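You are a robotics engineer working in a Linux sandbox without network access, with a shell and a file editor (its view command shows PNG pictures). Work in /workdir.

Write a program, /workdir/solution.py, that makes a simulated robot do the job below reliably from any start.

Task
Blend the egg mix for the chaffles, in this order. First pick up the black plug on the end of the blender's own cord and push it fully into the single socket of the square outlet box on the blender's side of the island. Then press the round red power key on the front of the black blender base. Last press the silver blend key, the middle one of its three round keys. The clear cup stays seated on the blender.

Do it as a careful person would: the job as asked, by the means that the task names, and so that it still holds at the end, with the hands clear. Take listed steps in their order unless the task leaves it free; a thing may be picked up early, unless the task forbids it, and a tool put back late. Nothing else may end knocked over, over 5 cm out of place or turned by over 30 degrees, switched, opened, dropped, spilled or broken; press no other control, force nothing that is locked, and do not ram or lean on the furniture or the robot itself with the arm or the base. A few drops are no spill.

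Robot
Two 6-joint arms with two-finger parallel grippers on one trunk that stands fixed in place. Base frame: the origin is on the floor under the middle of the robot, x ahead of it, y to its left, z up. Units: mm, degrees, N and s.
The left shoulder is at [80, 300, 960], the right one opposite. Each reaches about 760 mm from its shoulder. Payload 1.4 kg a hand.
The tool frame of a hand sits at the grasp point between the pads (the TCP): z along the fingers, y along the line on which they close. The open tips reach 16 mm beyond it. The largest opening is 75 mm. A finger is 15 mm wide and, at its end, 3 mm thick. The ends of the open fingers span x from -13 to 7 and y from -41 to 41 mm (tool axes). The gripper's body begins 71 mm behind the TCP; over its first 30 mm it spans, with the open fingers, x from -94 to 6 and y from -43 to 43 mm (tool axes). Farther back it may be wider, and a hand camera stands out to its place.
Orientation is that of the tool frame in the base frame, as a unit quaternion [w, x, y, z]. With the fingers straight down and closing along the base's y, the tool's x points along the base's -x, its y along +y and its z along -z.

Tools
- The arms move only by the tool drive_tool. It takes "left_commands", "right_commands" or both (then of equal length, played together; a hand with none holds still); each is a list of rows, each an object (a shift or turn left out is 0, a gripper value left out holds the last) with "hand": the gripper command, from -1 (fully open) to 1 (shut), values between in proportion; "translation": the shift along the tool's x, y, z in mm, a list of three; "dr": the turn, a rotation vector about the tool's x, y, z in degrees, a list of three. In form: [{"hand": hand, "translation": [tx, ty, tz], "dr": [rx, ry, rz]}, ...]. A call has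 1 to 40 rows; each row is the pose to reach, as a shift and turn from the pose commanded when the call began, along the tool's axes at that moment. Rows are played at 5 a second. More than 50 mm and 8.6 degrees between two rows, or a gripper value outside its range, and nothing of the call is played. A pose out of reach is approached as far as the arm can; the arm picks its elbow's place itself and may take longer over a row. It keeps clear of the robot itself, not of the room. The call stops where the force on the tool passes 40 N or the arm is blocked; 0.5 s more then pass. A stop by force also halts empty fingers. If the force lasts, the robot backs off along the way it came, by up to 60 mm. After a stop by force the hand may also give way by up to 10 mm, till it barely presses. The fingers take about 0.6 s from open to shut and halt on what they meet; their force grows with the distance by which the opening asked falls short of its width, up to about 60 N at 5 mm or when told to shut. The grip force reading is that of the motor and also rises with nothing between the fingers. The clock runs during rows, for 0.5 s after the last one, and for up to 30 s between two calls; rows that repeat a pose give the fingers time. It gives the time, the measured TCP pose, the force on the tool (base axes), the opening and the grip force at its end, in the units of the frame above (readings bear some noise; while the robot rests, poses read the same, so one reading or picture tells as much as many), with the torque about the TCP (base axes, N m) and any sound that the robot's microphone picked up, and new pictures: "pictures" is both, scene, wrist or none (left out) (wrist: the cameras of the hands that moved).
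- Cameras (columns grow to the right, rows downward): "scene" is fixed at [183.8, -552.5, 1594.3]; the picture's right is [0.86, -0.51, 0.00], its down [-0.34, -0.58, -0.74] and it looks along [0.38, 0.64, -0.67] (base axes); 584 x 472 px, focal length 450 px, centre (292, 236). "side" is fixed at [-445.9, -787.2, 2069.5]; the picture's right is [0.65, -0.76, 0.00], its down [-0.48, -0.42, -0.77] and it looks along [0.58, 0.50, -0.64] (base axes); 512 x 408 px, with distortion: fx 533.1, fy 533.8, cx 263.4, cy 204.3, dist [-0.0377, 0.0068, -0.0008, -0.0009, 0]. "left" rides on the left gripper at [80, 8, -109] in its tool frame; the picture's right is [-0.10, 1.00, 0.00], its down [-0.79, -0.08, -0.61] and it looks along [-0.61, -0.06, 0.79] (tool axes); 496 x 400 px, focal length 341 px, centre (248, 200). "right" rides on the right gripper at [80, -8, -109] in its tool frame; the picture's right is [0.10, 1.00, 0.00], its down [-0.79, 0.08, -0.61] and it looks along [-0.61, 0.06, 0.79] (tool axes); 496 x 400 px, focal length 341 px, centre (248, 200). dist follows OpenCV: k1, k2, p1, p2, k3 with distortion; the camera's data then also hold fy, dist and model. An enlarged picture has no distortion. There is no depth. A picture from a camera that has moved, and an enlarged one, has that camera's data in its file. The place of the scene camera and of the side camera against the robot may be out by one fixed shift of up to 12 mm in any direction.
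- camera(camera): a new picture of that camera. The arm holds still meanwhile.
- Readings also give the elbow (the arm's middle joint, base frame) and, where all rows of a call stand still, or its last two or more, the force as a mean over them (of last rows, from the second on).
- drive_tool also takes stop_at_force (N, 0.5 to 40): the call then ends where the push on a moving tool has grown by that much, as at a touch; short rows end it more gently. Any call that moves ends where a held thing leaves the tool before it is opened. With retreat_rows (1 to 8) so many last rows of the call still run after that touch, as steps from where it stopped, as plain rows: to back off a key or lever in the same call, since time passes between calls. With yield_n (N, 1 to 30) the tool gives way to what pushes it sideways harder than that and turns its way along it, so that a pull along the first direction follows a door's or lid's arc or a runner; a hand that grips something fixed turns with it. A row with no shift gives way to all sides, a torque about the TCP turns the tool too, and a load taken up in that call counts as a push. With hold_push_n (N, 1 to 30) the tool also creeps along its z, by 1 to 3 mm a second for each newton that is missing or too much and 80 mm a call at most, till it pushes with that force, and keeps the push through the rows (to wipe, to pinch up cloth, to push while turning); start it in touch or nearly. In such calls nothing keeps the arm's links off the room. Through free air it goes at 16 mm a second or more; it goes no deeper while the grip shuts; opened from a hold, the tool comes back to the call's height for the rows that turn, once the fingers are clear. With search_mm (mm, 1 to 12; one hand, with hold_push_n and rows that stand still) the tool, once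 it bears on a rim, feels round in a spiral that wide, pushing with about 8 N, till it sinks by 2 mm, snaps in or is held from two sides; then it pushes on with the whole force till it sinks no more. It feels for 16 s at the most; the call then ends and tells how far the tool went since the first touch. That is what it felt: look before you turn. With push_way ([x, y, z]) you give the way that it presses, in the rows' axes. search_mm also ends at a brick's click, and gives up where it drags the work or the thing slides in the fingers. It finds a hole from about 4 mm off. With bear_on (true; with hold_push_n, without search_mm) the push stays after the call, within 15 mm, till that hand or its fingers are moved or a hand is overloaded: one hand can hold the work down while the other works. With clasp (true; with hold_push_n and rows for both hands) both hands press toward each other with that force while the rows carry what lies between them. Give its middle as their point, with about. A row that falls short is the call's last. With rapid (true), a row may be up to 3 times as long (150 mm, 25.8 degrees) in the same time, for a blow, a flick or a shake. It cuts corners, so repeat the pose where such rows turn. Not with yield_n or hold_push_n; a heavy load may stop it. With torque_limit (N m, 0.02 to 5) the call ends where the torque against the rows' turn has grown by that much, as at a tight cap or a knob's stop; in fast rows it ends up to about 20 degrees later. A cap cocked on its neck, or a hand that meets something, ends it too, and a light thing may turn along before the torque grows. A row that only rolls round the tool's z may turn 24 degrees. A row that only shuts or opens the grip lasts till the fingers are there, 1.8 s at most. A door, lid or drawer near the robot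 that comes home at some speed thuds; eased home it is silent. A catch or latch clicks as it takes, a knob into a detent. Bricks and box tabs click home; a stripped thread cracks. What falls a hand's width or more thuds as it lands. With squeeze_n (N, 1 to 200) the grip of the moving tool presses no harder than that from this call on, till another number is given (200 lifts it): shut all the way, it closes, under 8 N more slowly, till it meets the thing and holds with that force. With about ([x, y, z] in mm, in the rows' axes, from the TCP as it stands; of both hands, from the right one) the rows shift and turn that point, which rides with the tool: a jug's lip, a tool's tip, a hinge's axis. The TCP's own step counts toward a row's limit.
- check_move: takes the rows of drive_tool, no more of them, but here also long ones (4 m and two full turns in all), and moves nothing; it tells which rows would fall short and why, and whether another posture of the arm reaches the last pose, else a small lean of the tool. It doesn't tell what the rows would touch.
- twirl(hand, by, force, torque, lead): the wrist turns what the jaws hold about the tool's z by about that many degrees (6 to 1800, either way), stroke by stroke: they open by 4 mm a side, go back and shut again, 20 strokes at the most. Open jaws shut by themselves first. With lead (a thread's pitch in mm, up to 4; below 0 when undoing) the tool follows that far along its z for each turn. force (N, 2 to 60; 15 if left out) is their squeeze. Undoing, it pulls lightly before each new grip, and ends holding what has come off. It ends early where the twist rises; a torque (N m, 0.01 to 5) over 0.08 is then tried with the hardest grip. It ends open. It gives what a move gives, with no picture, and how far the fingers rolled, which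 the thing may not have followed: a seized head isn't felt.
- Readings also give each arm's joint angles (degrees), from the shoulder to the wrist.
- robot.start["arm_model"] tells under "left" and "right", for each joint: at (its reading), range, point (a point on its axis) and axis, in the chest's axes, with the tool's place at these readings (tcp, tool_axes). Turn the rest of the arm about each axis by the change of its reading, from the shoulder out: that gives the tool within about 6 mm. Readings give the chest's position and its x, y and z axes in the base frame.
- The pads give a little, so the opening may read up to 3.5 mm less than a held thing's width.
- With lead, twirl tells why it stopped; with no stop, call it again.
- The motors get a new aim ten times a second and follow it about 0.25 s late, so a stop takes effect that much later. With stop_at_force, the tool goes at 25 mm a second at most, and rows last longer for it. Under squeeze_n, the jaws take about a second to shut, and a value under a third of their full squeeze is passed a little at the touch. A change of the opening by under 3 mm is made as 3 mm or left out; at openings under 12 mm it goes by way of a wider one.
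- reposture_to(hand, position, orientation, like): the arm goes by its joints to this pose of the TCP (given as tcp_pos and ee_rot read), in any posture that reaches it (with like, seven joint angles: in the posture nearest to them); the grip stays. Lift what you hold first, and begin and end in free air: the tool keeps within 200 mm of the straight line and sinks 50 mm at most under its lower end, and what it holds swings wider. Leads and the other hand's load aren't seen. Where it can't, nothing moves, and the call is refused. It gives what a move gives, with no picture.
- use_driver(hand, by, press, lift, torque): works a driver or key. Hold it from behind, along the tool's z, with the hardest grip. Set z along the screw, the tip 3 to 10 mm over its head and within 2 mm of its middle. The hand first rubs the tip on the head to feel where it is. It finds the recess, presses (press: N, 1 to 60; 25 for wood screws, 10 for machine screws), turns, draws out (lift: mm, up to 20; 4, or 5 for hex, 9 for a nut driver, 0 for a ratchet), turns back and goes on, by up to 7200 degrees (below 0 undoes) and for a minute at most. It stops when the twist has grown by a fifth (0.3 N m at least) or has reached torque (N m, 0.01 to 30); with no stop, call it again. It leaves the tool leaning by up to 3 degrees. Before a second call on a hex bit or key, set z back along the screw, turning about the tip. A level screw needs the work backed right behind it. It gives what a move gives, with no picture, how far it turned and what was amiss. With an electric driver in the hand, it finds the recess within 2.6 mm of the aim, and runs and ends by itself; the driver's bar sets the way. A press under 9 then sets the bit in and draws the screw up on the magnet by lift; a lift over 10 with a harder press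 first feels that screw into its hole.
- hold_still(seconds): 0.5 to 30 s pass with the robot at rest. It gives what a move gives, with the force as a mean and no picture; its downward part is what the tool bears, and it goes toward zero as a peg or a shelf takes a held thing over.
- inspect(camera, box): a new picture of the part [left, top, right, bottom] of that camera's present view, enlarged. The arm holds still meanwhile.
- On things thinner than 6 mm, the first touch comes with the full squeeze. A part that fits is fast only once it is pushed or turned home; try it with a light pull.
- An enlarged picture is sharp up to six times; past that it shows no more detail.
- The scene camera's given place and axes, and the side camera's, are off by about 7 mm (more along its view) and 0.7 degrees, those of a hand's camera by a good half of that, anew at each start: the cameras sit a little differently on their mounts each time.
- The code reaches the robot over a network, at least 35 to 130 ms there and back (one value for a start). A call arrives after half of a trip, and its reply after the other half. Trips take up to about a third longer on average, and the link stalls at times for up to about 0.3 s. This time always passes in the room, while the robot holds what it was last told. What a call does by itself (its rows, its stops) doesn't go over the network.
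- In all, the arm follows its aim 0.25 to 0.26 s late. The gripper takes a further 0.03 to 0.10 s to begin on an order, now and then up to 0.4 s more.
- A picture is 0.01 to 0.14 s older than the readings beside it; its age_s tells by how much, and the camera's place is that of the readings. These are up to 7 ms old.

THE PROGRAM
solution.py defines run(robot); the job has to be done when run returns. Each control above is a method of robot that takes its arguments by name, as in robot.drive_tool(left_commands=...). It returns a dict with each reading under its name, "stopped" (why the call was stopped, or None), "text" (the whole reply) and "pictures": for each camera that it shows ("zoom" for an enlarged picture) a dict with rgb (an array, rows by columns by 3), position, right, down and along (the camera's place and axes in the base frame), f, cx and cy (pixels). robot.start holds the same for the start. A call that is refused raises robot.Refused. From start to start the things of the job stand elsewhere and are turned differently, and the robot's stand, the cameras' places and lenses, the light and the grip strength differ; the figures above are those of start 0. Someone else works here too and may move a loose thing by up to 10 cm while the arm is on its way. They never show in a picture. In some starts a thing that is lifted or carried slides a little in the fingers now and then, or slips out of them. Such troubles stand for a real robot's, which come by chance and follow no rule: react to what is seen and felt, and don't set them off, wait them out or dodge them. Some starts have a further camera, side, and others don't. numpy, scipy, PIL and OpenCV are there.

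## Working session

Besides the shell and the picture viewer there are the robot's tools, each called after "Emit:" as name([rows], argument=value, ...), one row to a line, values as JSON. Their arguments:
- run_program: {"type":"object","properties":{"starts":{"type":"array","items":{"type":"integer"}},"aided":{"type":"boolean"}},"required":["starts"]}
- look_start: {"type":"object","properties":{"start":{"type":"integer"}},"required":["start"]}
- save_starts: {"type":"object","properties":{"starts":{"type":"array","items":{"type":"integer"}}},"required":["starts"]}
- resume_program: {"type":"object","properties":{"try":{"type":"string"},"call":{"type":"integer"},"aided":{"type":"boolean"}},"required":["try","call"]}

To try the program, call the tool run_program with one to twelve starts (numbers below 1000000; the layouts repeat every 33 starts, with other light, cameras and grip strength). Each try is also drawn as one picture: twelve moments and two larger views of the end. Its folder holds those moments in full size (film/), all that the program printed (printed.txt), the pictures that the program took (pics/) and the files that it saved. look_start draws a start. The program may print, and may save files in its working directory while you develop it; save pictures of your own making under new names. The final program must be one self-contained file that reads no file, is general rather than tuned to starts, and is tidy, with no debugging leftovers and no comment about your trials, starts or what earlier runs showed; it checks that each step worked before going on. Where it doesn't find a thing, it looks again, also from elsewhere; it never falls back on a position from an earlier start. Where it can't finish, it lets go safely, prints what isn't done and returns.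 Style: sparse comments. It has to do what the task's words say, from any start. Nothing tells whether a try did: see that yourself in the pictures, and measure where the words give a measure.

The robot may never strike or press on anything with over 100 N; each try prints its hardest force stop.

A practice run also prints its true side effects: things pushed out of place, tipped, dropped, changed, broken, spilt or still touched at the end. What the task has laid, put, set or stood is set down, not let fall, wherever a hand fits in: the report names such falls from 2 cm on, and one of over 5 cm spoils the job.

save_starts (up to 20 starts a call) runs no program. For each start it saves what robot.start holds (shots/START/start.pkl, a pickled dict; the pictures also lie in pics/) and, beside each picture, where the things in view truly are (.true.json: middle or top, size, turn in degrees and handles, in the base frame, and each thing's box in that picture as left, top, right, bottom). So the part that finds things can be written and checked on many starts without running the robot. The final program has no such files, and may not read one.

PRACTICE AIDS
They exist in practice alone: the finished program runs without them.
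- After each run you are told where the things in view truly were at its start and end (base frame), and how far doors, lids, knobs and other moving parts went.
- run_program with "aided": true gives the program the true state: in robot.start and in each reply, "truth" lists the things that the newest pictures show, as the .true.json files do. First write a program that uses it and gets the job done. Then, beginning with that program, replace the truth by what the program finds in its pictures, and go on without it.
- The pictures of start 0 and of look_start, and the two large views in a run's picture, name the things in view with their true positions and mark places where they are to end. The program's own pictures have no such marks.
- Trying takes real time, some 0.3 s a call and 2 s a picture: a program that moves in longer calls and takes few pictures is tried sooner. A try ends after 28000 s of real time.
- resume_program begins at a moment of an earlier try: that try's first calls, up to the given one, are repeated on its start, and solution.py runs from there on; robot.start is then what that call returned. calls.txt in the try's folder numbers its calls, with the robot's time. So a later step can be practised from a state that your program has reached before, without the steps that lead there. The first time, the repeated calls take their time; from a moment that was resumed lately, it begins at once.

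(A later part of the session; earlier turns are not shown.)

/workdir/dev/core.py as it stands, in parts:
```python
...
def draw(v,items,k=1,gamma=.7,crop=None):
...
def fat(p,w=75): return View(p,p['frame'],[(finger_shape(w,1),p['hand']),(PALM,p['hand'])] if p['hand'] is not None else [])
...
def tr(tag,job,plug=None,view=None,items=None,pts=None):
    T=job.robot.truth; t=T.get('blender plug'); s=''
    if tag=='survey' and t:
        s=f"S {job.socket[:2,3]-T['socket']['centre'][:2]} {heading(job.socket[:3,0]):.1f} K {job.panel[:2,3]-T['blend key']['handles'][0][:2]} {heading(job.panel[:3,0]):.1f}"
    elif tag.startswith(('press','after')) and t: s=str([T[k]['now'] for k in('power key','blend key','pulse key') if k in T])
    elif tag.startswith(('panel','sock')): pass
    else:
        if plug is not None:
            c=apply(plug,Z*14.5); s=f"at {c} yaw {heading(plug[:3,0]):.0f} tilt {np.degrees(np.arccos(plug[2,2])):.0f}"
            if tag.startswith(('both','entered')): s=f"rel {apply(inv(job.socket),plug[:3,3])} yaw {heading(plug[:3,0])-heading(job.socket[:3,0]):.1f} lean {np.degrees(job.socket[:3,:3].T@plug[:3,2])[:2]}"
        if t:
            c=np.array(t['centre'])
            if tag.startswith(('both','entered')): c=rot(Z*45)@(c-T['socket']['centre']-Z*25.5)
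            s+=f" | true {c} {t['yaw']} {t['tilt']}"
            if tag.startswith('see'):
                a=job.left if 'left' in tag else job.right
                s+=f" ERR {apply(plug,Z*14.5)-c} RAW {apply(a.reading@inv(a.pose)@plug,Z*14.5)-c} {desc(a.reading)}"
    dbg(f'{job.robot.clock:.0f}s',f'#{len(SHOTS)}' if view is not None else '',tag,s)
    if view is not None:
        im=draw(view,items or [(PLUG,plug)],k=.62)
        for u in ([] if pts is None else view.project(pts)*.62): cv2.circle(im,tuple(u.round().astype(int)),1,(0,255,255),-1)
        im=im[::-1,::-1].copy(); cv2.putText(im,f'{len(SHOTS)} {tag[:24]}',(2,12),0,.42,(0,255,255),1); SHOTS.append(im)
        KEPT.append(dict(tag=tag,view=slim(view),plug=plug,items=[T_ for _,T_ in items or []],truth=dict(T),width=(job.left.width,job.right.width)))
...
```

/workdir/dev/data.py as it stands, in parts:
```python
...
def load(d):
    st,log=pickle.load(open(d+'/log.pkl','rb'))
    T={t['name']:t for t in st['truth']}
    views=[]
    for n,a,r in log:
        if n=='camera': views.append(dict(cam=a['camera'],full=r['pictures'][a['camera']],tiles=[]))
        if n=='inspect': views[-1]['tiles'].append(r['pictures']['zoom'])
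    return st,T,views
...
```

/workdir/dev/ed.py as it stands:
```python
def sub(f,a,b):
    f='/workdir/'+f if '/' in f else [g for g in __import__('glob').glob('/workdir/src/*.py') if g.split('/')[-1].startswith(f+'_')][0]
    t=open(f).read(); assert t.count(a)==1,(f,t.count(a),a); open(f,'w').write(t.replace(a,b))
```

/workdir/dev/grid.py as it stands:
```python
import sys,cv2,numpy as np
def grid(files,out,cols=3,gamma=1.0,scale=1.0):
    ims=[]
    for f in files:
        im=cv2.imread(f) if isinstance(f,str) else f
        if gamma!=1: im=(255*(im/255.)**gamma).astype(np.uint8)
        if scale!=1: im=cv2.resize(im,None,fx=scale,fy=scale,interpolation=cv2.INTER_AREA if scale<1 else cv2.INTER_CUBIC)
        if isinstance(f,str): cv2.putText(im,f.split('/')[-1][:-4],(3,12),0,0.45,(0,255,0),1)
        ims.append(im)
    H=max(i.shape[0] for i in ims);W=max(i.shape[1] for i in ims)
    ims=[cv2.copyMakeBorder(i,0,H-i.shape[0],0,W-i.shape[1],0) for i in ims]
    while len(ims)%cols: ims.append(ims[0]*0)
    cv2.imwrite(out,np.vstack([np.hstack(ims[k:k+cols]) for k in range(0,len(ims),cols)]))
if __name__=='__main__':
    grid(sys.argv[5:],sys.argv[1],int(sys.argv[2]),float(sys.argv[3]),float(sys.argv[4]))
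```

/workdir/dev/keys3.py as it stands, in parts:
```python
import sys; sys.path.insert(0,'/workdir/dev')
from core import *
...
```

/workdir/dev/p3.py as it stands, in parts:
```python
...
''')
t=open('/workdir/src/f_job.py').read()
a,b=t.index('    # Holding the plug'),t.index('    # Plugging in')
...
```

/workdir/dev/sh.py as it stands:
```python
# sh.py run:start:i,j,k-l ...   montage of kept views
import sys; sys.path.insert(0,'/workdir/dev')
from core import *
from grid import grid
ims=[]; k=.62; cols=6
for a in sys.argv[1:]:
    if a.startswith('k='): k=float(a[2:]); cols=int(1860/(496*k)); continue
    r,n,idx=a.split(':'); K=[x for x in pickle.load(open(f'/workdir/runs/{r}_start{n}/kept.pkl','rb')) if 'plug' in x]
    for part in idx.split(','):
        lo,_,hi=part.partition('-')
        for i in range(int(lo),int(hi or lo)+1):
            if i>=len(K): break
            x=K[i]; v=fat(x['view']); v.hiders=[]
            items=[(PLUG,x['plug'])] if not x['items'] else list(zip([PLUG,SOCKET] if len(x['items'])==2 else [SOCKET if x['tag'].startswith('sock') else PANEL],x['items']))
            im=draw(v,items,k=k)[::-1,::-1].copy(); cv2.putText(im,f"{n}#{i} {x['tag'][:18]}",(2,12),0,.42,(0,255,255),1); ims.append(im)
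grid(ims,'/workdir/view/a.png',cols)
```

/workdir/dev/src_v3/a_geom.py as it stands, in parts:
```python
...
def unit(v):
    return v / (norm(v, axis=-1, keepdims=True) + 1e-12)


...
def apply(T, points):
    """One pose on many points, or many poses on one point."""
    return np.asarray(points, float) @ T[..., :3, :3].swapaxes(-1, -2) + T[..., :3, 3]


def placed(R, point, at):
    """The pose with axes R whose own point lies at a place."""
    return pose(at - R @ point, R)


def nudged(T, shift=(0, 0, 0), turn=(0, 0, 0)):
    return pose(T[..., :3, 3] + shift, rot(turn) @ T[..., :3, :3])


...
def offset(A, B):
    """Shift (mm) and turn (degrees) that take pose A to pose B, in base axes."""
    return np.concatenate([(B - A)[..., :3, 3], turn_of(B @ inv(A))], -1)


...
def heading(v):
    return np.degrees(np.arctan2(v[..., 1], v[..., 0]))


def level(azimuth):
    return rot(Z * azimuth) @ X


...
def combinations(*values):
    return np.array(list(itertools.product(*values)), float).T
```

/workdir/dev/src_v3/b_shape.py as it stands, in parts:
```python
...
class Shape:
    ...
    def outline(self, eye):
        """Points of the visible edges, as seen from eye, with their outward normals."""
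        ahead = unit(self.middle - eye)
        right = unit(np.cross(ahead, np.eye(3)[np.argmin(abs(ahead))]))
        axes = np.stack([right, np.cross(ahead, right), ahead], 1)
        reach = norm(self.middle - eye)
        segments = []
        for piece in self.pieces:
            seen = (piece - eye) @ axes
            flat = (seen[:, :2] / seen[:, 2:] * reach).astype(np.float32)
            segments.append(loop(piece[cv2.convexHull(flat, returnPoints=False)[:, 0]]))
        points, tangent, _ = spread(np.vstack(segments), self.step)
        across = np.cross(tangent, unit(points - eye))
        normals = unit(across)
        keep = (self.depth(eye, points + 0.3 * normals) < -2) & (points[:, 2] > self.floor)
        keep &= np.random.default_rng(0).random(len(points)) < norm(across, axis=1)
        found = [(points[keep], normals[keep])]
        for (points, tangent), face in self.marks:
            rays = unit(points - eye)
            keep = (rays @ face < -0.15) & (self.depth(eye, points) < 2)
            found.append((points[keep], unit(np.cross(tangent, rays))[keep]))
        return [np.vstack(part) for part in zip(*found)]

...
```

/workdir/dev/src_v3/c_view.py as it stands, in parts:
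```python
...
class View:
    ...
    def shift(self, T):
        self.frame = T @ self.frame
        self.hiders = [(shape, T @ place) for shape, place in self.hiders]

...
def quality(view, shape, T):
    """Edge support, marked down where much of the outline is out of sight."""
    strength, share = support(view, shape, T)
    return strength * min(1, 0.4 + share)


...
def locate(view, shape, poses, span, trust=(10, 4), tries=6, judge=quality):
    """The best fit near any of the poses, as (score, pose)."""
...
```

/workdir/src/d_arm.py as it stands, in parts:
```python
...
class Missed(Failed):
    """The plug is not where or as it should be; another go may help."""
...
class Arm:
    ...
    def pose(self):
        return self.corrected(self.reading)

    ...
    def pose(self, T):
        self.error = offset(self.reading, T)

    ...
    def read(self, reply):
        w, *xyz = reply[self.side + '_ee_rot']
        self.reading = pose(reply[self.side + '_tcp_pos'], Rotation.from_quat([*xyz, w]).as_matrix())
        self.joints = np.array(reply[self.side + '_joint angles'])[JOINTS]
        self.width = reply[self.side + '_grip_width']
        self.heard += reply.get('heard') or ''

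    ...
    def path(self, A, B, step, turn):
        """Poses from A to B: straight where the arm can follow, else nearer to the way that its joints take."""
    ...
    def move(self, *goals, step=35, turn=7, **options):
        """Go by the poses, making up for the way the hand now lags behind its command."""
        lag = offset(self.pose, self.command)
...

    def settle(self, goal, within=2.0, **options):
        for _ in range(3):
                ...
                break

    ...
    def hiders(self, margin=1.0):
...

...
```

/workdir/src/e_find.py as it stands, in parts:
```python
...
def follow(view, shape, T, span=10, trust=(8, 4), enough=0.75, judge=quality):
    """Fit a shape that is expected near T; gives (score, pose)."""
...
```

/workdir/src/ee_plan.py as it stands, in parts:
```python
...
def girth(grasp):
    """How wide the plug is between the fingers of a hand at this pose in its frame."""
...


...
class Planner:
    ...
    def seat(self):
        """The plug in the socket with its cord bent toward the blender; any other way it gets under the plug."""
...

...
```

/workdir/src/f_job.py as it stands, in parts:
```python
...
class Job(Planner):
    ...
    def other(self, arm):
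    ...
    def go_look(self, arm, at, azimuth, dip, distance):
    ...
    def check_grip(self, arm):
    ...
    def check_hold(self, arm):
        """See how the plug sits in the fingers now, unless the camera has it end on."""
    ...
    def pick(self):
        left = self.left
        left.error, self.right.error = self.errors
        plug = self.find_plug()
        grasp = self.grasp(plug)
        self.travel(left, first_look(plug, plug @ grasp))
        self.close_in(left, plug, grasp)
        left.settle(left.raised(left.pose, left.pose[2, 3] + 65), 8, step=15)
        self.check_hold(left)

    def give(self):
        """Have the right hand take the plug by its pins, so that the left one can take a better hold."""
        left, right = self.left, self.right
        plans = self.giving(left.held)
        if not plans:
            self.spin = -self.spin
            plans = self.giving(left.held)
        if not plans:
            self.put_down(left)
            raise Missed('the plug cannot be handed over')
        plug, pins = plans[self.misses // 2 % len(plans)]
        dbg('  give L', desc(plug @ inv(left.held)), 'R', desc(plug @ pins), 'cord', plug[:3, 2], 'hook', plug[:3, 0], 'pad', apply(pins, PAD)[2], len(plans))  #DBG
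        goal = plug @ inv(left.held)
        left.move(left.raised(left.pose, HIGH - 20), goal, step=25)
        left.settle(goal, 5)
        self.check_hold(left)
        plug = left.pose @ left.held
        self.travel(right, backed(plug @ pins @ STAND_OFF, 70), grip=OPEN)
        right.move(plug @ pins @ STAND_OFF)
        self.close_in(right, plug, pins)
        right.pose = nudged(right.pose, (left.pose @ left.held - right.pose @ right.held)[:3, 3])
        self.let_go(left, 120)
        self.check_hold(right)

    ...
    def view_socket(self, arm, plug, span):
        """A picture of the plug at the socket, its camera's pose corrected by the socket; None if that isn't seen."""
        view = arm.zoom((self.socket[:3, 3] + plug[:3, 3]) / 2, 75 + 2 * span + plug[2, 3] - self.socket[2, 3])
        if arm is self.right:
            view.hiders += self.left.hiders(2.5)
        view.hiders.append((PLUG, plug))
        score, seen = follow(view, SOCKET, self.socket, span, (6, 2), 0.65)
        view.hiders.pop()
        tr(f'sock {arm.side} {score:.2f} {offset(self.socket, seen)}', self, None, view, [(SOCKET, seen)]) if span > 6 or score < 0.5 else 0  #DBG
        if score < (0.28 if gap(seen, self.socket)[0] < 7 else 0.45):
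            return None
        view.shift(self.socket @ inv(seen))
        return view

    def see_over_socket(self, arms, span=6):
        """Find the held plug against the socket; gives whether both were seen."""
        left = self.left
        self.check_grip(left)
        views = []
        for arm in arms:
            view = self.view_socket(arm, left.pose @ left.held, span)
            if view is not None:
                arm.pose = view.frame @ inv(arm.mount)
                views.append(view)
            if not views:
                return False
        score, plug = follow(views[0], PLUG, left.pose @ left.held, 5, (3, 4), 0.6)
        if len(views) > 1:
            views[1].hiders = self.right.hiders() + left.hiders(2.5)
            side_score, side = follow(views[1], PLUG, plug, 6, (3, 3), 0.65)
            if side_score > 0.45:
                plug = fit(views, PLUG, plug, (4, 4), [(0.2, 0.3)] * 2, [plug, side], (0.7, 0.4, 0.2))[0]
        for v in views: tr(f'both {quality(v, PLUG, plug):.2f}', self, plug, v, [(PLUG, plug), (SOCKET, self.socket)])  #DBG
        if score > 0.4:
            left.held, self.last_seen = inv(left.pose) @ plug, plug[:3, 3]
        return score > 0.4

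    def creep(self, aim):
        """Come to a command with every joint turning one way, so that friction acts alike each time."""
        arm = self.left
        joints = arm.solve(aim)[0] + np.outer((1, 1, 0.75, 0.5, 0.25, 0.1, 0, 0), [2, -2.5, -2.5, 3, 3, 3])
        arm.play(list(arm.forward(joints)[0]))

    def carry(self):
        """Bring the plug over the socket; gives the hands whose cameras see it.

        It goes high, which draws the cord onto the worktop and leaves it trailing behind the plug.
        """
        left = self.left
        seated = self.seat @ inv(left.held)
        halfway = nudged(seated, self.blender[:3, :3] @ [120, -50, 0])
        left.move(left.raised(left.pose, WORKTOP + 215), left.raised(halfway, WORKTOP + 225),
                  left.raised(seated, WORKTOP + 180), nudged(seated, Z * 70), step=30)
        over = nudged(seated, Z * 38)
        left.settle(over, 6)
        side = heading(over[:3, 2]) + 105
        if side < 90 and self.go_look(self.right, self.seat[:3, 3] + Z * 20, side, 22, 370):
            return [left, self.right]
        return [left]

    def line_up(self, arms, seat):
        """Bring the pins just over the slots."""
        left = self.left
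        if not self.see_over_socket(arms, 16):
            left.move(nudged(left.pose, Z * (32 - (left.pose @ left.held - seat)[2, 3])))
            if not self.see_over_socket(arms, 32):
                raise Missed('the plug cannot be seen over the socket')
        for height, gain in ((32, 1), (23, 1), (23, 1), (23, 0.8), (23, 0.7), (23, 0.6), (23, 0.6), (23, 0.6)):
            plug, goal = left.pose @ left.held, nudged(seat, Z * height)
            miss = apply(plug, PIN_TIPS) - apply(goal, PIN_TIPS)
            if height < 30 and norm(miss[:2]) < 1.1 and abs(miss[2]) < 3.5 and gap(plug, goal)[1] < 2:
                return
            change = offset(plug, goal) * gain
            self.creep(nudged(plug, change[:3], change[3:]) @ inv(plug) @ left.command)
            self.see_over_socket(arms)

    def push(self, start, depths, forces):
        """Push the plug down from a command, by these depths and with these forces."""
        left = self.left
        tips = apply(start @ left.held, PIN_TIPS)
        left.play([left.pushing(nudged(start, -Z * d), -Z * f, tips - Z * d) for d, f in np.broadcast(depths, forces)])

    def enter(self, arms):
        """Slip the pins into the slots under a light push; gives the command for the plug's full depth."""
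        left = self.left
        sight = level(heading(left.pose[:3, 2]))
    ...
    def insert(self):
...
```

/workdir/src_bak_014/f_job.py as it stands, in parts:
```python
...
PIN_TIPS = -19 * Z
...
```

View /workdir/view/a.png

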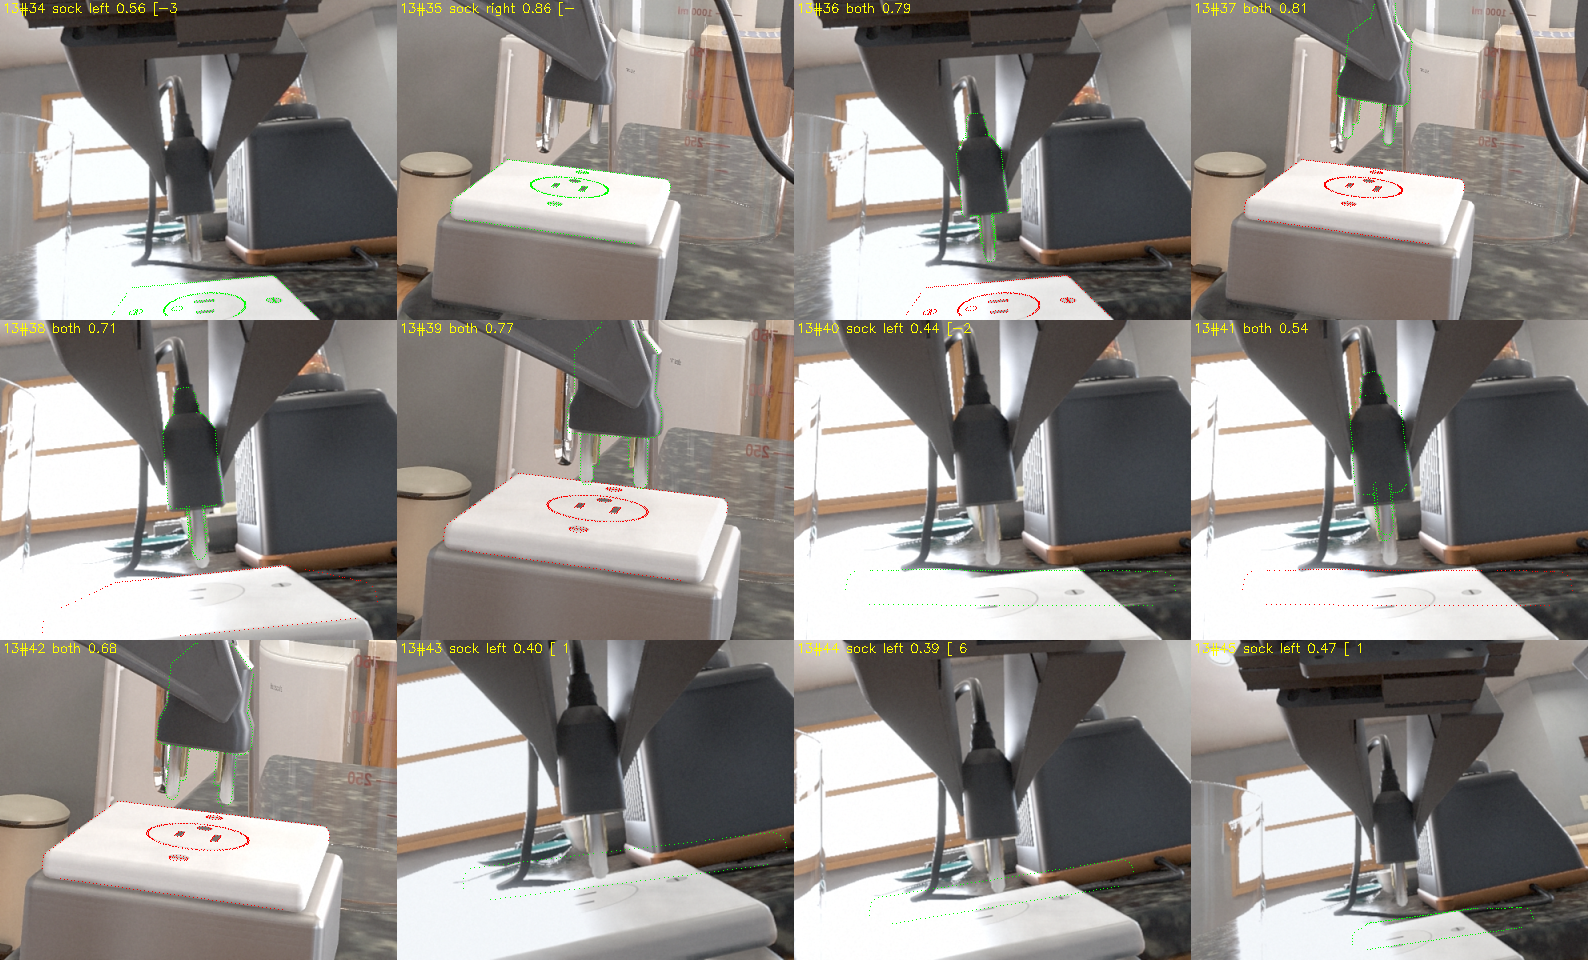

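```bash
cd /workdir/dev; grep -E 'held' ../runs/027_start13/dbg.txt | tail -3; cat > t30.py <<'E'
import sys; sys.path.insert(0,'/workdir/dev')
from core import *
from grid import grid
K=[x for x in pickle.load(open('/workdir/runs/027_start13/kept.pkl','rb')) if 'plug' in x]
S=K[36]['items'][1]
ims=[]
for i in (34,36,38,40,43,44,45,49,63,64,66,68,70):
    x=K[i]; v=fat(x['view'],x['width'][0])
    # start from the plug's true place: shift the camera so the fitted plug lies there
    t=x['truth']['blender plug']; c=np.array(t['centre'])-x['truth']['socket']['centre']
    H=inv(K[36]['view']['hand'])@K[36]['plug'] if i<60 else inv(K[66]['view']['hand'])@K[66]['plug']
    R0=K[36]['view']['hand'] if i<60 else K[66]['view']['hand']
    hand=x['view']['hand']; sc,p=follow(v,PLUG,hand@H,8,(4,5))
    true=S[:3,3]+c-Z*25.5+Z*14.5
    want=placed(R0[:3,:3],apply(inv(hand)@p,Z*14.5),true)
    v.shift(want@inv(hand)); p=want@inv(hand)@p
    v.hiders.append((PLUG,p))
    out=[]
    for tr_,sp in (((6,2),6),((3,1.5),6),((2,1),5)):
        s,seen=follow(v,SOCKET,S,sp,tr_,0.65); out.append(f'{s:.2f} {offset(S,seen)}')
    print(i,f'{sc:.2f} elev {np.degrees(np.arcsin(unit(v.eye-S[:3,3])[2])):.1f}',' | '.join(out))
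    im=draw(v,[(SOCKET,seen)],k=.62)[::-1,::-1].copy(); cv2.putText(im,str(i),(2,12),0,.42,(0,255,255),1); ims.append(im)
grid(ims[:12],'/workdir/view/a.png',6)
E
python t30.py; sed -i 's/rays @ face < -0.15/rays @ face < -0.05/' ../src/b_shape.py; echo; python t30.py
```

```text
   held [  0.3  -1.5 -13.3] -153.85 [-1.  0.  0.] twist -20.17
   held [ 4.2  1.3 18.9] 62.28 [-0.1  1.   0. ] twist -24.34
   held [-1.2  0.4 18.8] 56.24 [-0.  1.  0.] twist -54.87
34 0.79 elev 18.5 0.56 [-2.3  2.9  0.9  0.  -0.  -0. ] | 0.57 [-2.2  2.7  0.8 -0.   0.  -0. ] | 0.57 [-1.9  2.4  0.6 -0.1  0.  -0.1]
36 0.79 elev 18.5 0.56 [-2.3  2.9  0.9  0.  -0.  -0. ] | 0.57 [-2.2  2.7  0.8 -0.   0.  -0. ] | 0.57 [-1.9  2.4  0.6 -0.1  0.  -0.1]
38 0.83 elev 14.7 0.48 [-4.9  4.1  1.4  1.4  2.8  0. ] | 0.48 [-4.5  3.5  1.2  1.3  2.9  0.1] | 0.48 [-3.9  2.7  0.9  1.3  2.8  0.5]
40 0.86 elev 16.0 0.51 [-2.4  2.5  0.9 -0.1  1.1  1. ] | 0.51 [-1.9  1.8  0.7 -0.2  1.2  1.1] | 0.51 [-1.4  1.2  0.5 -0.2  1.2  1.1]
43 0.88 elev 13.5 0.51 [-4.8 -0.2  0.4 -2.6  5.8  2.5] | 0.49 [-5.  -0.1  0.8 -2.   5.5  2.2] | 0.30 [-4.9 -0.9  3.   0.3  1.1  1.9]
44 0.86 elev 14.0 0.49 [-5.3  0.   0.4 -2.2  5.4  2.6] | 0.49 [-4.6 -0.8  0.1 -2.3  5.4  2.8] | 0.37 [-3.6 -6.5  4.1  4.8 -0.   0.4]
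45 0.81 elev 17.1 0.29 [-16.3  10.6   8.4   2.9  -1.4   4.4] | 0.31 [-4.3 -4.1  2.8  1.  -2.2  1.6] | 0.31 [-4.1 -4.4  2.7  1.3 -1.6  0.8]
49 0.83 elev 24.2 0.53 [ 1.6 -8.8 -1.9 -3.8  1.9  2.3] | 0.23 [-2.1  1.1  8.1 -5.2  0.3  1. ] | 0.00 [-2.3 -2.3  1.2 -3.2  3.   0.7]
63 0.77 elev 31.3 0.16 [ 2.1 -2.2  5.2 -0.  -4.1 -0.1] | 0.16 [-0.7  2.3  8.   0.3 -3.6 -0.4] | 0.16 [ 2.5 -0.8  3.7 -2.3  0.2 -0. ]
64 0.78 elev 21.0 0.56 [-1.5  1.7  0.7  0.1  0.  -0.1] | 0.57 [-1.1  1.   0.4  0.   0.1 -0.1] | 0.57 [-1.3  1.4  0.5  0.1  0.1 -0.1]
66 0.78 elev 21.0 0.56 [-1.5  1.7  0.7  0.1  0.  -0.1] | 0.57 [-1.1  1.   0.4  0.   0.1 -0.1] | 0.57 [-1.3  1.4  0.5  0.1  0.1 -0.1]
68 0.77 elev 26.3 0.51 [-7.4  2.1  1.2 -1.1  3.7  1.9] | 0.51 [-4.5 -2.2 -1.4 -1.8  3.1  1.3] | 0.51 [-3.1 -3.8 -2.4 -2.   3.   0.9]
70 0.83 elev 17.1 0.67 [-1.3 -1.3 -0.2 -0.6  1.9  2.1] | 0.67 [-1.3 -1.2 -0.1 -0.6  1.9  2.1] | 0.67 [-1.4 -1.2 -0.1 -0.6  1.9  1.9]

34 0.79 elev 18.5 0.56 [-2.3  2.9  0.9  0.  -0.  -0. ] | 0.57 [-2.2  2.7  0.8 -0.   0.  -0. ] | 0.57 [-1.9  2.4  0.6 -0.1  0.  -0.1]
36 0.79 elev 18.5 0.56 [-2.3  2.9  0.9  0.  -0.  -0. ] | 0.57 [-2.2  2.7  0.8 -0.   0.  -0. ] | 0.57 [-1.9  2.4  0.6 -0.1  0.  -0.1]
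38 0.83 elev 14.7 0.48 [-4.9  4.1  1.4  1.4  2.8  0. ] | 0.48 [-4.5  3.5  1.2  1.3  2.9  0.1] | 0.48 [-3.9  2.7  0.9  1.3  2.8  0.5]
40 0.86 elev 16.0 0.51 [-2.4  2.5  0.9 -0.1  1.1  1. ] | 0.51 [-1.9  1.8  0.7 -0.2  1.2  1.1] | 0.51 [-1.4  1.2  0.5 -0.2  1.2  1.1]
43 0.88 elev 13.5 0.51 [-4.8 -0.2  0.4 -2.6  5.8  2.5] | 0.51 [-4.9 -0.1  0.7 -2.2  5.6  2.2] | 0.30 [-4.9 -0.9  3.   0.3  1.1  1.9]
44 0.86 elev 14.0 0.49 [-5.3  0.   0.4 -2.2  5.4  2.6] | 0.49 [-4.6 -0.8  0.1 -2.3  5.4  2.8] | 0.34 [-3.6 -6.5  4.1  4.7 -0.1  0.4]
45 0.81 elev 17.1 0.29 [-16.3  10.6   8.4   2.9  -1.4   4.4] | 0.31 [-4.3 -4.1  2.8  1.  -2.2  1.6] | 0.31 [-4.1 -4.4  2.7  1.3 -1.6  0.8]
49 0.83 elev 24.2 0.53 [ 1.6 -8.8 -1.9 -3.8  1.9  2.3] | 0.23 [-2.1  1.1  8.1 -5.2  0.3  1. ] | 0.00 [-2.3 -2.3  1.2 -3.2  3.   0.7]
63 0.77 elev 31.3 0.16 [ 2.1 -2.2  5.2 -0.  -4.1 -0.1] | 0.16 [-0.7  2.3  8.   0.3 -3.6 -0.4] | 0.16 [ 2.5 -0.8  3.7 -2.3  0.2 -0. ]
64 0.78 elev 21.0 0.56 [-1.5  1.7  0.7  0.1  0.  -0.1] | 0.57 [-1.1  1.   0.4  0.   0.1 -0.1] | 0.57 [-1.3  1.4  0.5  0.1  0.1 -0.1]
66 0.78 elev 21.0 0.56 [-1.5  1.7  0.7  0.1  0.  -0.1] | 0.57 [-1.1  1.   0.4  0.   0.1 -0.1] | 0.57 [-1.3  1.4  0.5  0.1  0.1 -0.1]
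68 0.77 elev 26.3 0.51 [-7.4  2.1  1.2 -1.1  3.7  1.9] | 0.51 [-4.5 -2.2 -1.4 -1.8  3.1  1.3] | 0.51 [-3.1 -3.8 -2.4 -2.   3.   0.9]
70 0.83 elev 17.1 0.67 [-1.3 -1.3 -0.2 -0.6  1.9  2.1] | 0.67 [-1.3 -1.2 -0.1 -0.6  1.9  2.1] | 0.67 [-1.4 -1.2 -0.1 -0.6  1.9  1.9]
```

```bash
cd /workdir/dev; cat > e1.py <<'E'
import re
p='/workdir/src/f_job.py'; s=open(p).read()
a=s.index("    def see_over_socket("); b=s.index("    def creep(")
s=s[:a]+'''    def see_over_socket(self, arms, span):
        """Find the held plug against the socket; gives the views that show both."""
        left = self.left
        self.check_grip(left)
        views, plugs = [], []
        for arm in arms:
            view = self.view_socket(arm, left.pose @ left.held, 6 if views else span)
            if view is not None:
                arm.pose = view.frame @ inv(arm.mount)
                view.hiders = arm.hiders() + (left.hiders(2.5) if arm is not left else [])
                score, plug = follow(view, PLUG, left.pose @ left.held, 5 if arm is left else span, (3, 4), 0.65)
                if score <= 0.55: tr(f'both lost {score:.2f}', self, plug, view, [(PLUG, plug), (SOCKET, self.socket)])  #DBG
                if score > 0.55:
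                    if arm is not left:
                        left.pose = nudged(left.pose, apply(plug, WAIST) - apply(left.pose @ left.held, WAIST))
                    left.held = inv(left.pose) @ plug
                    views.append(view)
                    plugs.append(plug)
        if len(views) > 1:
            left.held = inv(left.pose) @ fit(views, PLUG, plugs[1], (4, 4), [(0.2, 0.3)] * 2, plugs, (0.7, 0.4, 0.2))[0]
        for v in views: tr(f'both {quality(v, PLUG, left.pose @ left.held):.2f}', self, left.pose @ left.held, v, [(PLUG, left.pose @ left.held), (SOCKET, self.socket)])  #DBG
        self.last_seen = (left.pose @ left.held)[:3, 3]
        return views

'''+s[b:]
a=s.index("        side = heading(over[:3, 2]) + 105"); b=s.index("    def push(")
s=s[:a]+'''        side = heading(over[:3, 2]) + 105
        right.error = self.errors[1]
        if side < 90 and self.go_look(right, self.seat[:3, 3] + Z * 20, side, 22, 370):
            view = self.view_socket(right, over @ left.held, 35)
            if view is not None:
                right.pose = view.frame @ inv(right.mount)
                return [right, left]
        return [left]

    def line_up(self, arms, seat):
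        """Bring the pins just over the slots; gives the views that show them there."""
        left = self.left
        for step, gain in enumerate((1, 1, 1, 0.8, 0.7, 0.6, 0.6, 0.6, 0.6, 0.6)):
            views = self.see_over_socket(arms, 6 if step else 16)
            if not views:
                left.move(nudged(left.pose, Z * (34 - (left.pose @ left.held - seat)[2, 3])))
                views = self.see_over_socket(arms, 32)
            if not views:
                break
            plug, goal = left.pose @ left.held, nudged(seat, Z * (23 if step else 32))
            miss, leeway = apply(plug, PIN_TIPS) - apply(goal, PIN_TIPS), max(1, step / 5)
            if step and norm(miss[:2]) < 1.1 * leeway and abs(miss[2]) < 3.5 and gap(plug, goal)[1] < 2 * leeway:
                return views
            change = offset(plug, goal) * gain
            self.creep(nudged(plug, change[:3], change[3:]) @ inv(plug) @ left.command)
        left.settle(nudged(left.pose, Z * 30), 8, step=10)
        self.check_hold(left)
        raise Missed('the plug cannot be lined up with the socket')

'''+s[b:]
s=s.replace('''        left = self.left
        seated = self.seat @ inv(left.held)
        halfway''','''        left, right = self.left, self.right
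        seated = self.seat @ inv(left.held)
        halfway''')
s=s.replace('''        left = self.left
        sight = level(heading(left.pose[:3, 2]))
        for along in (0, 0, 2, -2, 4, -4):
            self.line_up(arms, nudged(self.seat, sight * along))
''','''        left, sight = self.left, X
        for along in (0, 0, 2, -2, 4, -4):
            # What a camera tells least well is the distance along its line of sight.
            sight = level(heading(self.line_up(arms, nudged(self.seat, sight * along))[-1].frame[:3, 2]))
''')
s=s.replace("if score < (0.28 if gap(seen, self.socket)[0] < 7 else 0.45):","if score < (0.35 if gap(seen, self.socket)[0] < 7 else 0.48):")
open(p,'w').write(s)
E
python e1.py; cut -c1-190 ../runs/027_start20/dbg.txt | grep -vE 'guess|calib|panel|sock|both' | sed 's/RAW.*//; s/  */ /g' | head -64
```

```text
8s survey S [ 0.8 -10.3] -48.0 K [-3.2 2.5] -41.0
 grasp az -26 tilt 66 roll 0 at 43 skew 4 slant 69 girth 9 spare 66 room 14 free 7 sight 1.0 worth -19 twist 131
24s #2 see left 0.83 0.75 off [-5.5 11.4 1.3 -1.7 -5.6 5.4] at [618.9 62.4 943.8] yaw -174 tilt 4 | true [612. 57. 947.] 9.0 6 ERR [ 6.9 5.4 -3.2] 
 grasp az -18 tilt 54 roll 0 at 59 skew 1 slant 52 girth 9 spare 46 room 69 free 14 sight 0.9 worth -19 twist 136
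 miss [-5.1 8.6 52.5]
26s #3 see left 0.70 0.70 off [-5.7 0.1 4. -3.1 -1.3 1.7] at [612.8 63.3 951.4] yaw -172 tilt 8 | true [612. 57. 947.] 9.0 6 ERR [0.8 6.3 4.4] 
 grasp az -18 tilt 54 roll 0 at 59 skew 0 slant 49 girth 9 spare 49 room 68 free 14 sight 0.9 worth -11 twist 138
 miss [-2.8 -1.6 27.4]
28s #4 see left 0.68 0.68 off [-3.1 2. 3.5 -3.8 -9.6 -1.1] at [607.4 66.3 950.7] yaw -173 tilt 16 | true [612. 57. 947.] 9.0 6 ERR [-4.6 9.3 3.7] 
 miss [7. 1.5 1.7]
31s #5 see left 0.62 0.62 off [-6.2 3. 1.8 -0.1 -0.4 -2.7] at [601.2 69.5 952.4] yaw -176 tilt 16 | true [612. 57. 947.] 9.0 6 ERR [-10.8 12.5 5.4] 
 miss [ 0.1 2. -7.4]
35s #6 see left 0.66 0.66 off [ 3.3 -0.8 -1.8 2.3 3.7 -12. ] at [606. 68.5 950.8] yaw 172 tilt 12 | true [612. 57. 947.] 9.0 6 ERR [-6. 11.5 3.8] 
 miss [-3.6 1.5 10.3]
38s #7 see left 0.67 0.67 off [ 0.1 -0.6 0. 0.1 0.2 -7.5] at [606.6 68. 950.8] yaw 165 tilt 12 | true [612. 57. 947.] 9.0 6 ERR [-5.4 11. 3.8] 
 miss [-2. 0.8 1.3]
40s shut 3.9 | true [613. 60. 947.] 16.0 12
42s #8 see left 0.78 0.72 off [ 8. 0.2 -5.8 8.3 15.9 28.6] at [ 614.6 68.9 1005.4] yaw -166 tilt 10 | true [ 611. 62. 1008.] 17.0 10 ERR [ 3.6 6.9 -2.6] 
42s #9 see left 0.78 0.68 off [13.7 -1.7 -6.3 2.4 8.4 32.7] at [ 617.4 67.7 1005.3] yaw -163 tilt 8 | true [ 611. 62. 1008.] 17.0 10 ERR [ 6.4 5.7 -2.7] 
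 held [15.2 -9.4 66.3] 50.79 [-0.6 -0.8 0.1] twist 148.34
 give L [ -73. 67. -100.] R [60. 90. 60.] cord [ 0.5 0.9 -0. ] hook [-0.4 0.3 0.9] pad -12.0 2
50s #10 see left 0.39 0.27 off [-2.5 12.2 0.2 12. 5.3 4. ] at [ 525.8 17.6 1076.7] yaw 175 tilt 82 | true [ 520. 10. 1055.] -9.0 69 ERR [ 5.8 7.6 21.7] 
50s #11 see left 0.56 0.45 off [ 0. 6.8 -23.5 11.1 -21.3 3. ] at [ 527.7 12.9 1056.3] yaw 175 tilt 70 | true [ 520. 10. 1055.] -9.0 69 ERR [7.7 2.9 1.3] 
57s #12 see right 0.36 0.36 off [-12. -23.8 -22.7 17.1 -1.1 -5.6] at [ 518.3 -18.9 1056. ] yaw 177 tilt 75 | true [ 520. 11. 1055.] -9.0 69 ERR [ -1.7 -29.9 1. ] 
57s #13 see right 0.52 0.52 off [-42.9 -11.8 -49. 25. 17.8 -18.8] at [ 490.3 -9.2 1027.9] yaw -143 tilt 82 | true [ 520. 11. 1055.] -9.0 69 ERR [-29.7 -20.2 -27.1] 
MISSED the plug went out of sight
 give L [ -73. 67. -100.] R [60. 90. 60.] cord [ 0.5 0.9 -0. ] hook [-0.4 0.3 0.9] pad -12.0 2
69s #14 see left 0.39 0.24 off [ -0.2 11.6 0.3 8. 6.7 -11.4] at [ 529.7 13.7 1075.6] yaw 145 tilt 87 | true [ 520. 11. 1056.] -9.0 69 ERR [ 9.7 2.7 19.6] 
69s #15 see left 0.67 0.57 off [ -4.1 11.8 -21.9 9.4 -18.4 -5.1] at [ 524. 15.3 1058.1] yaw 166 tilt 72 | true [ 520. 11. 1056.] -9.0 69 ERR [4. 4.3 2.1] 
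75s #16 see right 0.44 0.44 off [ 37.7 -21.9 -45.2 7.5 13.2 27.9] at [ 559.3 -14.8 1031.8] yaw -170 tilt 87 | true [ 520. 11. 1057.] -10.0 69 ERR [ 39.3 -25.8 -25.2] 
75s #17 see right 0.46 0.40 off [ -0.1 -36.5 -22.1 23.6 16. 3.4] at [ 527.8 -31.6 1057.2] yaw -138 tilt 77 | true [ 520. 11. 1057.] -10.0 69 ERR [ 7.8 -42.6 0.2] 
MISSED the plug went out of sight
 give L [ -68. 60. -119.] R [50. 90. 75.] cord [ 0.3 1. -0.1] hook [-0.2 0.2 1. ] pad -14.01 2
89s #18 see left 0.41 0.41 off [-3.9 3.6 0.7 7. -6.1 0.5] at [ 518.9 12.6 1071.4] yaw 172 tilt 88 | true [ 515. 13. 1054.] 8.0 79 ERR [ 3.9 -0.4 17.4] 
89s #19 see left 0.83 0.83 off [ -4.1 0.1 -22.7 15.1 -11.6 -6.1] at [ 520.6 9.1 1050.8] yaw -171 tilt 78 | true [ 515. 13. 1054.] 8.0 79 ERR [ 5.6 -3.9 -3.2] 
 held [ 18.3 -10.1 71.4] 43.33 [-0.5 -0.9 -0.2] twist 180.33
SHORT right [ -2. 5.9 -91.7 2.5 -3.4 1.9] [ 16.4 3.6 154.7 -87.6 65.5 85.1] [ 44. 112. 76.] [ 30. 37. 44. 52. 52. 46. 41. 35. 30. 26. 23. 22. 13. -2. 
95s #20 see right 0.88 0.70 off [-11.2 5.7 9.1 -2. 2.6 2.9] at [ 508.8 15.2 1059.2] yaw -172 tilt 81 | true [ 515. 13. 1054.] 8.0 79 ERR [-6.2 2.2 5.2] 
MISSED the plug is held out of reach
SHORT right [ 9.2 5.4 -30.5 5.4 -11.9 -0.2] [ 16.2 6.2 159.9 -87. 63.6 86. ] [ 44. 112. 77.] [-100. -100. -100. -100. -100. -100.] {}
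 give L [ -73. 70. -138.] R [50. 90. 75.] cord [ 0.3 1. -0.1] hook [-0.2 0.2 1. ] pad -14.01 2
106s #21 see left 0.87 0.87 off [ 1.7 3.2 1. -0.8 -0.3 -0.9] at [ 525.2 11.4 1073.2] yaw 138 tilt 97 | true [ 518. 12. 1075.] -45.0 97 ERR [ 7.2 -0.6 -1.8] 
 held [17.5 -7.7 70. ] 42.48 [-0.4 -0.9 -0.1] twist 190.2
111s #22 see right 0.90 0.79 off [-9.8 3.8 7.7 -1.6 2.1 2.9] at [ 514.6 15.3 1080.3] yaw 131 tilt 99 | true [ 518. 12. 1075.] -46.0 97 ERR [-3.4 3.3 5.3] 
 miss [-32.7 12.9 61.1]
113s #23 see right 0.91 0.67 off [ 0.8 -3.4 0.6 0.7 1.9 -0.6] at [ 515.5 12. 1081. ] yaw 127 tilt 99 | true [ 518. 12. 1075.] -46.0 97 ERR [-2.5 -0. 6. ] 
 miss [-3.9 -2.6 32.5]
116s #24 see right 0.90 0.68 off [-1.4 2.4 1.3 -0. -0.6 0.3] at [ 514. 14.4 1082.3] yaw 129 tilt 99 | true [ 518. 12. 1075.] -46.0 98 ERR [-4. 2.4 7.3] 
 miss [ 1.2 4.2 12.8]
118s #25 see right 0.92 0.72 off [ 0.1 -0.8 0.6 -0.3 -0.3 0.7] at [ 514. 13.6 1082.9] yaw 130 tilt 99 | true [ 518. 12. 1075.] -46.0 98 ERR [-4. 1.6 7.9] 
 miss [-1. 0.8 -2. ]
120s shut 22.3 | true [ 519. 13. 1075.] -45.0 97
124s #26 see right 0.91 0.68 off [ 0.1 -1.1 1.8 0. -0.1 0.3] at [ 523.7 9.8 1074.5] yaw 129 tilt 99 | true [ 519. 13. 1075.] -46.0 97 ERR [ 4.7 -3.2 -0.5] 
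 held [ -0.2 0.4 -11.8] -154.52 [1. 0. 0.] twist 196.67
 take L [ -76. 68. -130.] R [ 80. 90. -45.] cord [ 0.5 0.8 -0.3] hook [-0.7 0.1 -0.7] [-207. -94. 156.] 30
129s #27 see right 0.82 0.66 off [ 1. -0.1 0.7 1.5 0.6 0.6] at [ 526.6 5.9 1066.5] yaw 170 tilt 107 | true [ 522. 12. 1068.] -12.0 106 ERR [ 4.6 -6.1 -1.5] 
 held [ 0. 1.3 -11.3] -155.9 [ 1. -0. 0.] twist 57.97
131s #28 see left 0.87 0.87 off [ 2.1 4.4 2.3 -3.4 -1.6 -7.8] at [ 530.4 9.1 1068.2] yaw 165 tilt 109 | true [ 522. 12. 1067.] -12.0 106 ERR [ 8.4 -2.9 1.2] 
 miss [-44.8 5.8 68.4]
132s #29 see left 0.90 0.90 off [-0.2 3.6 -0. 2.9 -3.5 6.9] at [ 529. 13.8 1069.3] yaw 168 tilt 105 | true [ 522. 11. 1067.] -12.0 106 ERR [7. 2.8 2.3] 
 miss [ 4.4 -4.2 27. ]
135s #30 see left 0.88 0.88 off [-1.4 -2.2 -2.1 -0.6 -1.2 0.1] at [ 527.7 11.5 1067.2] yaw 168 tilt 105 | true [ 523. 11. 1067.] -12.0 106 ERR [4.7 0.5 0.2] 
 miss [-0.4 4.1 17.4]
138s #31 see left 0.89 0.89 off [ 1.3 -1.2 -1.6 -1.2 -1.6 -0.1] at [ 529.2 10.2 1065.6] yaw 169 tilt 105 | true [ 523. 10. 1067.] -12.0 106 ERR [ 6.2 0.2 -1.4] 
```

```bash
cd /workdir/dev; python sh.py k=.62 027:20:2-13,15,17,19,20,21,22
```

```text
(no output)
```

View /workdir/view/a.png

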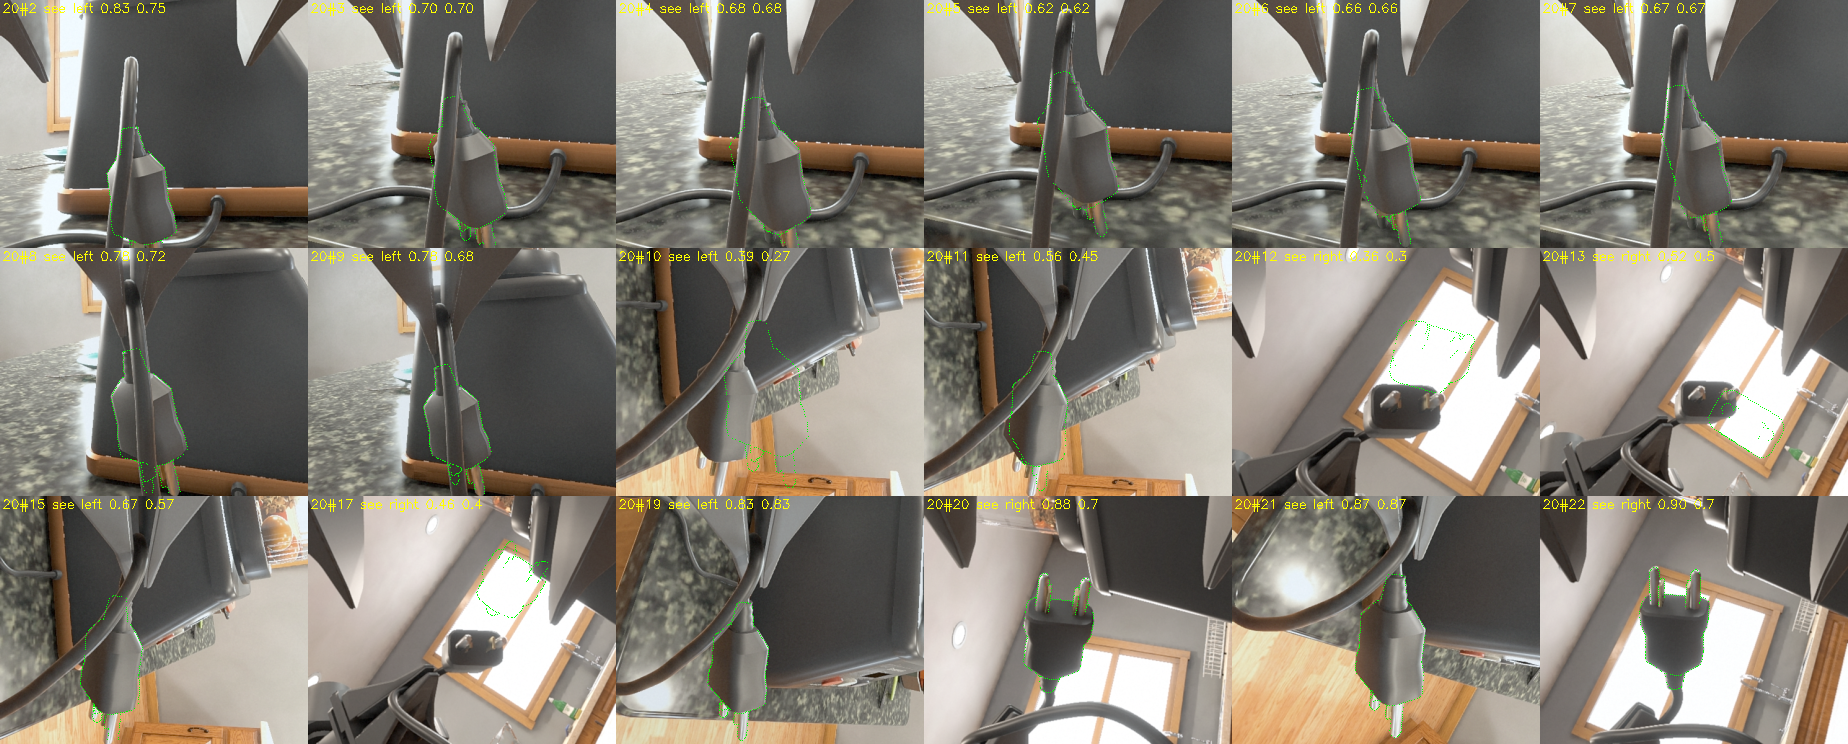

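```bash
cd /workdir/dev; cat > t31.py <<'E'
import sys,time; sys.path.insert(0,'/workdir/dev')
from core import *
K=[x for x in pickle.load(open('/workdir/runs/027_start20/kept.pkl','rb')) if 'plug' in x]
held=inv(K[9]['view']['hand'])@K[9]['plug']
def swings(held):
    loose = girth(inv(held)) < 15
    turns = combinations(range(-20, 21, 10) if loose else [0], range(-32, 33, 8), (-20, 0, 20) if loose else [0])
    pivots = rot(np.outer(turns[0], unit(np.cross(Y, held[:3,2])))+np.outer(turns[1],Y)) @ rot(np.outer(turns[2], held[:3,2]))
    return placed(pivots, PAD, PAD) @ held
for i in (10,11,14,15,18,19,21):
    x=K[i]; v=fat(x['view'],x['width'][0]); hand=x['view']['hand']; t=x['truth']['blender plug']
    t0=time.time()
    s,p=locate(v,PLUG,hand@swings(held),8,(5,8))
    print(i,x['tag'][:18],f'{s:.2f}',apply(p,Z*14.5)-t['centre'],f"yaw {heading(p[:3,0]):.0f} tilt {np.degrees(np.arccos(p[2,2])):.0f}",t['yaw'],t['tilt'],apply(inv(p)@hand,PAD),f'{time.time()-t0:.1f}')
E
python t31.py
```

```text
10 see left 0.39 0.27 0.83 [ 7.6  2.2 -0.5] yaw 169 tilt 67 -9.0 69 [16.9 -6.1 68.2] 0.6
11 see left 0.56 0.45 0.83 [ 7.5  2.3 -0.4] yaw 169 tilt 67 -9.0 69 [16.7 -5.9 68.2] 0.4
14 see left 0.39 0.24 0.80 [5.3 1.  0. ] yaw 169 tilt 68 -9.0 69 [15.5 -4.7 67.3] 0.5
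15 see left 0.67 0.57 0.80 [5.9 1.4 0.5] yaw 169 tilt 68 -9.0 69 [15.6 -4.9 67.5] 0.4
18 see left 0.41 0.41 0.80 [ 5.1 -2.8 -2.5] yaw -172 tilt 78 8.0 79 [17.5 -9.  70.6] 0.4
19 see left 0.83 0.83 0.81 [ 4.9 -2.6 -2.2] yaw -173 tilt 78 8.0 79 [17.6 -9.  70.2] 0.4
21 see left 0.87 0.87 0.88 [ 7.5 -1.  -2.1] yaw 138 tilt 97 -45.0 97 [17.6 -8.1 70.4] 0.3
```

```bash
cd /workdir/dev; cat > e1.py <<'E'
from ed import sub
sub('ee','''def first_look(plug, hand):''','''def swings(held):
    """Poses that a held plug may have swung to: about the pads, or any way if it hangs by its cord."""
    loose = girth(inv(held)) < 15
    swing, sway, spin = combinations(range(-32, 33, 8), *([range(-20, 21, 10), (-20, 0, 20)] if loose else [[0], [0]]))
    way = held[:3, 2]
    turns = rot(np.outer(swing, Y) + np.outer(sway, unit(np.cross(Y, way)))) @ rot(np.outer(spin, way))
    return placed(turns, PAD, PAD) @ held


def first_look(plug, hand):''')
sub('f','''            found = follow(view, PLUG, plug, span, trust, judge=judge)
        else:''','''            holder, hand = arm, arm.pose
            found = follow(view, PLUG, plug, span, trust, judge=judge)
        else:
            holder = other''')
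sub('f','''            if found[0] < 0.8:
                swings = placed(rot(np.outer(range(-32, 33, 8), Y)), PAD, PAD)
                found = max(found, locate(view, PLUG, hand @ swings @ other.held, 8, trust), key=lambda f: f[0])
            if found[0] > 0.8:
                other.held = inv(hand) @ found[1]
''','''        if found[0] < 0.8 and holder.held is not None:
            found = max(found, locate(view, PLUG, hand @ swings(holder.held), 8, trust), key=lambda f: f[0])
        if found[0] > 0.8 and holder is other:
            other.held = inv(hand) @ found[1]
''')
sub('f','''        left.settle(goal, 5)
        self.check_hold(left)
        plug = left.pose @ left.held
''','''        left.settle(goal, 5)
        self.check_hold(left)
        if gap(plug, left.pose @ left.held)[1] > 15:
            return
        plug = left.pose @ left.held
''')
sub('f','''        """Have the right hand take the plug by its pins, so that the left one can take a better hold."""''','''        """Have the right hand take the plug by its pins, so that the left one can take a better hold.

        If the plug swings on the way, the left hand keeps it, and the hand-over has to be planned anew.
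        """''')
E
python e1.py; python -c "import core"; cat ed.py
```

```text
def sub(f,a,b):
    f='/workdir/'+f if '/' in f else [g for g in __import__('glob').glob('/workdir/src/*.py') if g.split('/')[-1].startswith(f+'_')][0]
    t=open(f).read(); assert t.count(a)==1,(f,t.count(a),a); open(f,'w').write(t.replace(a,b))
```

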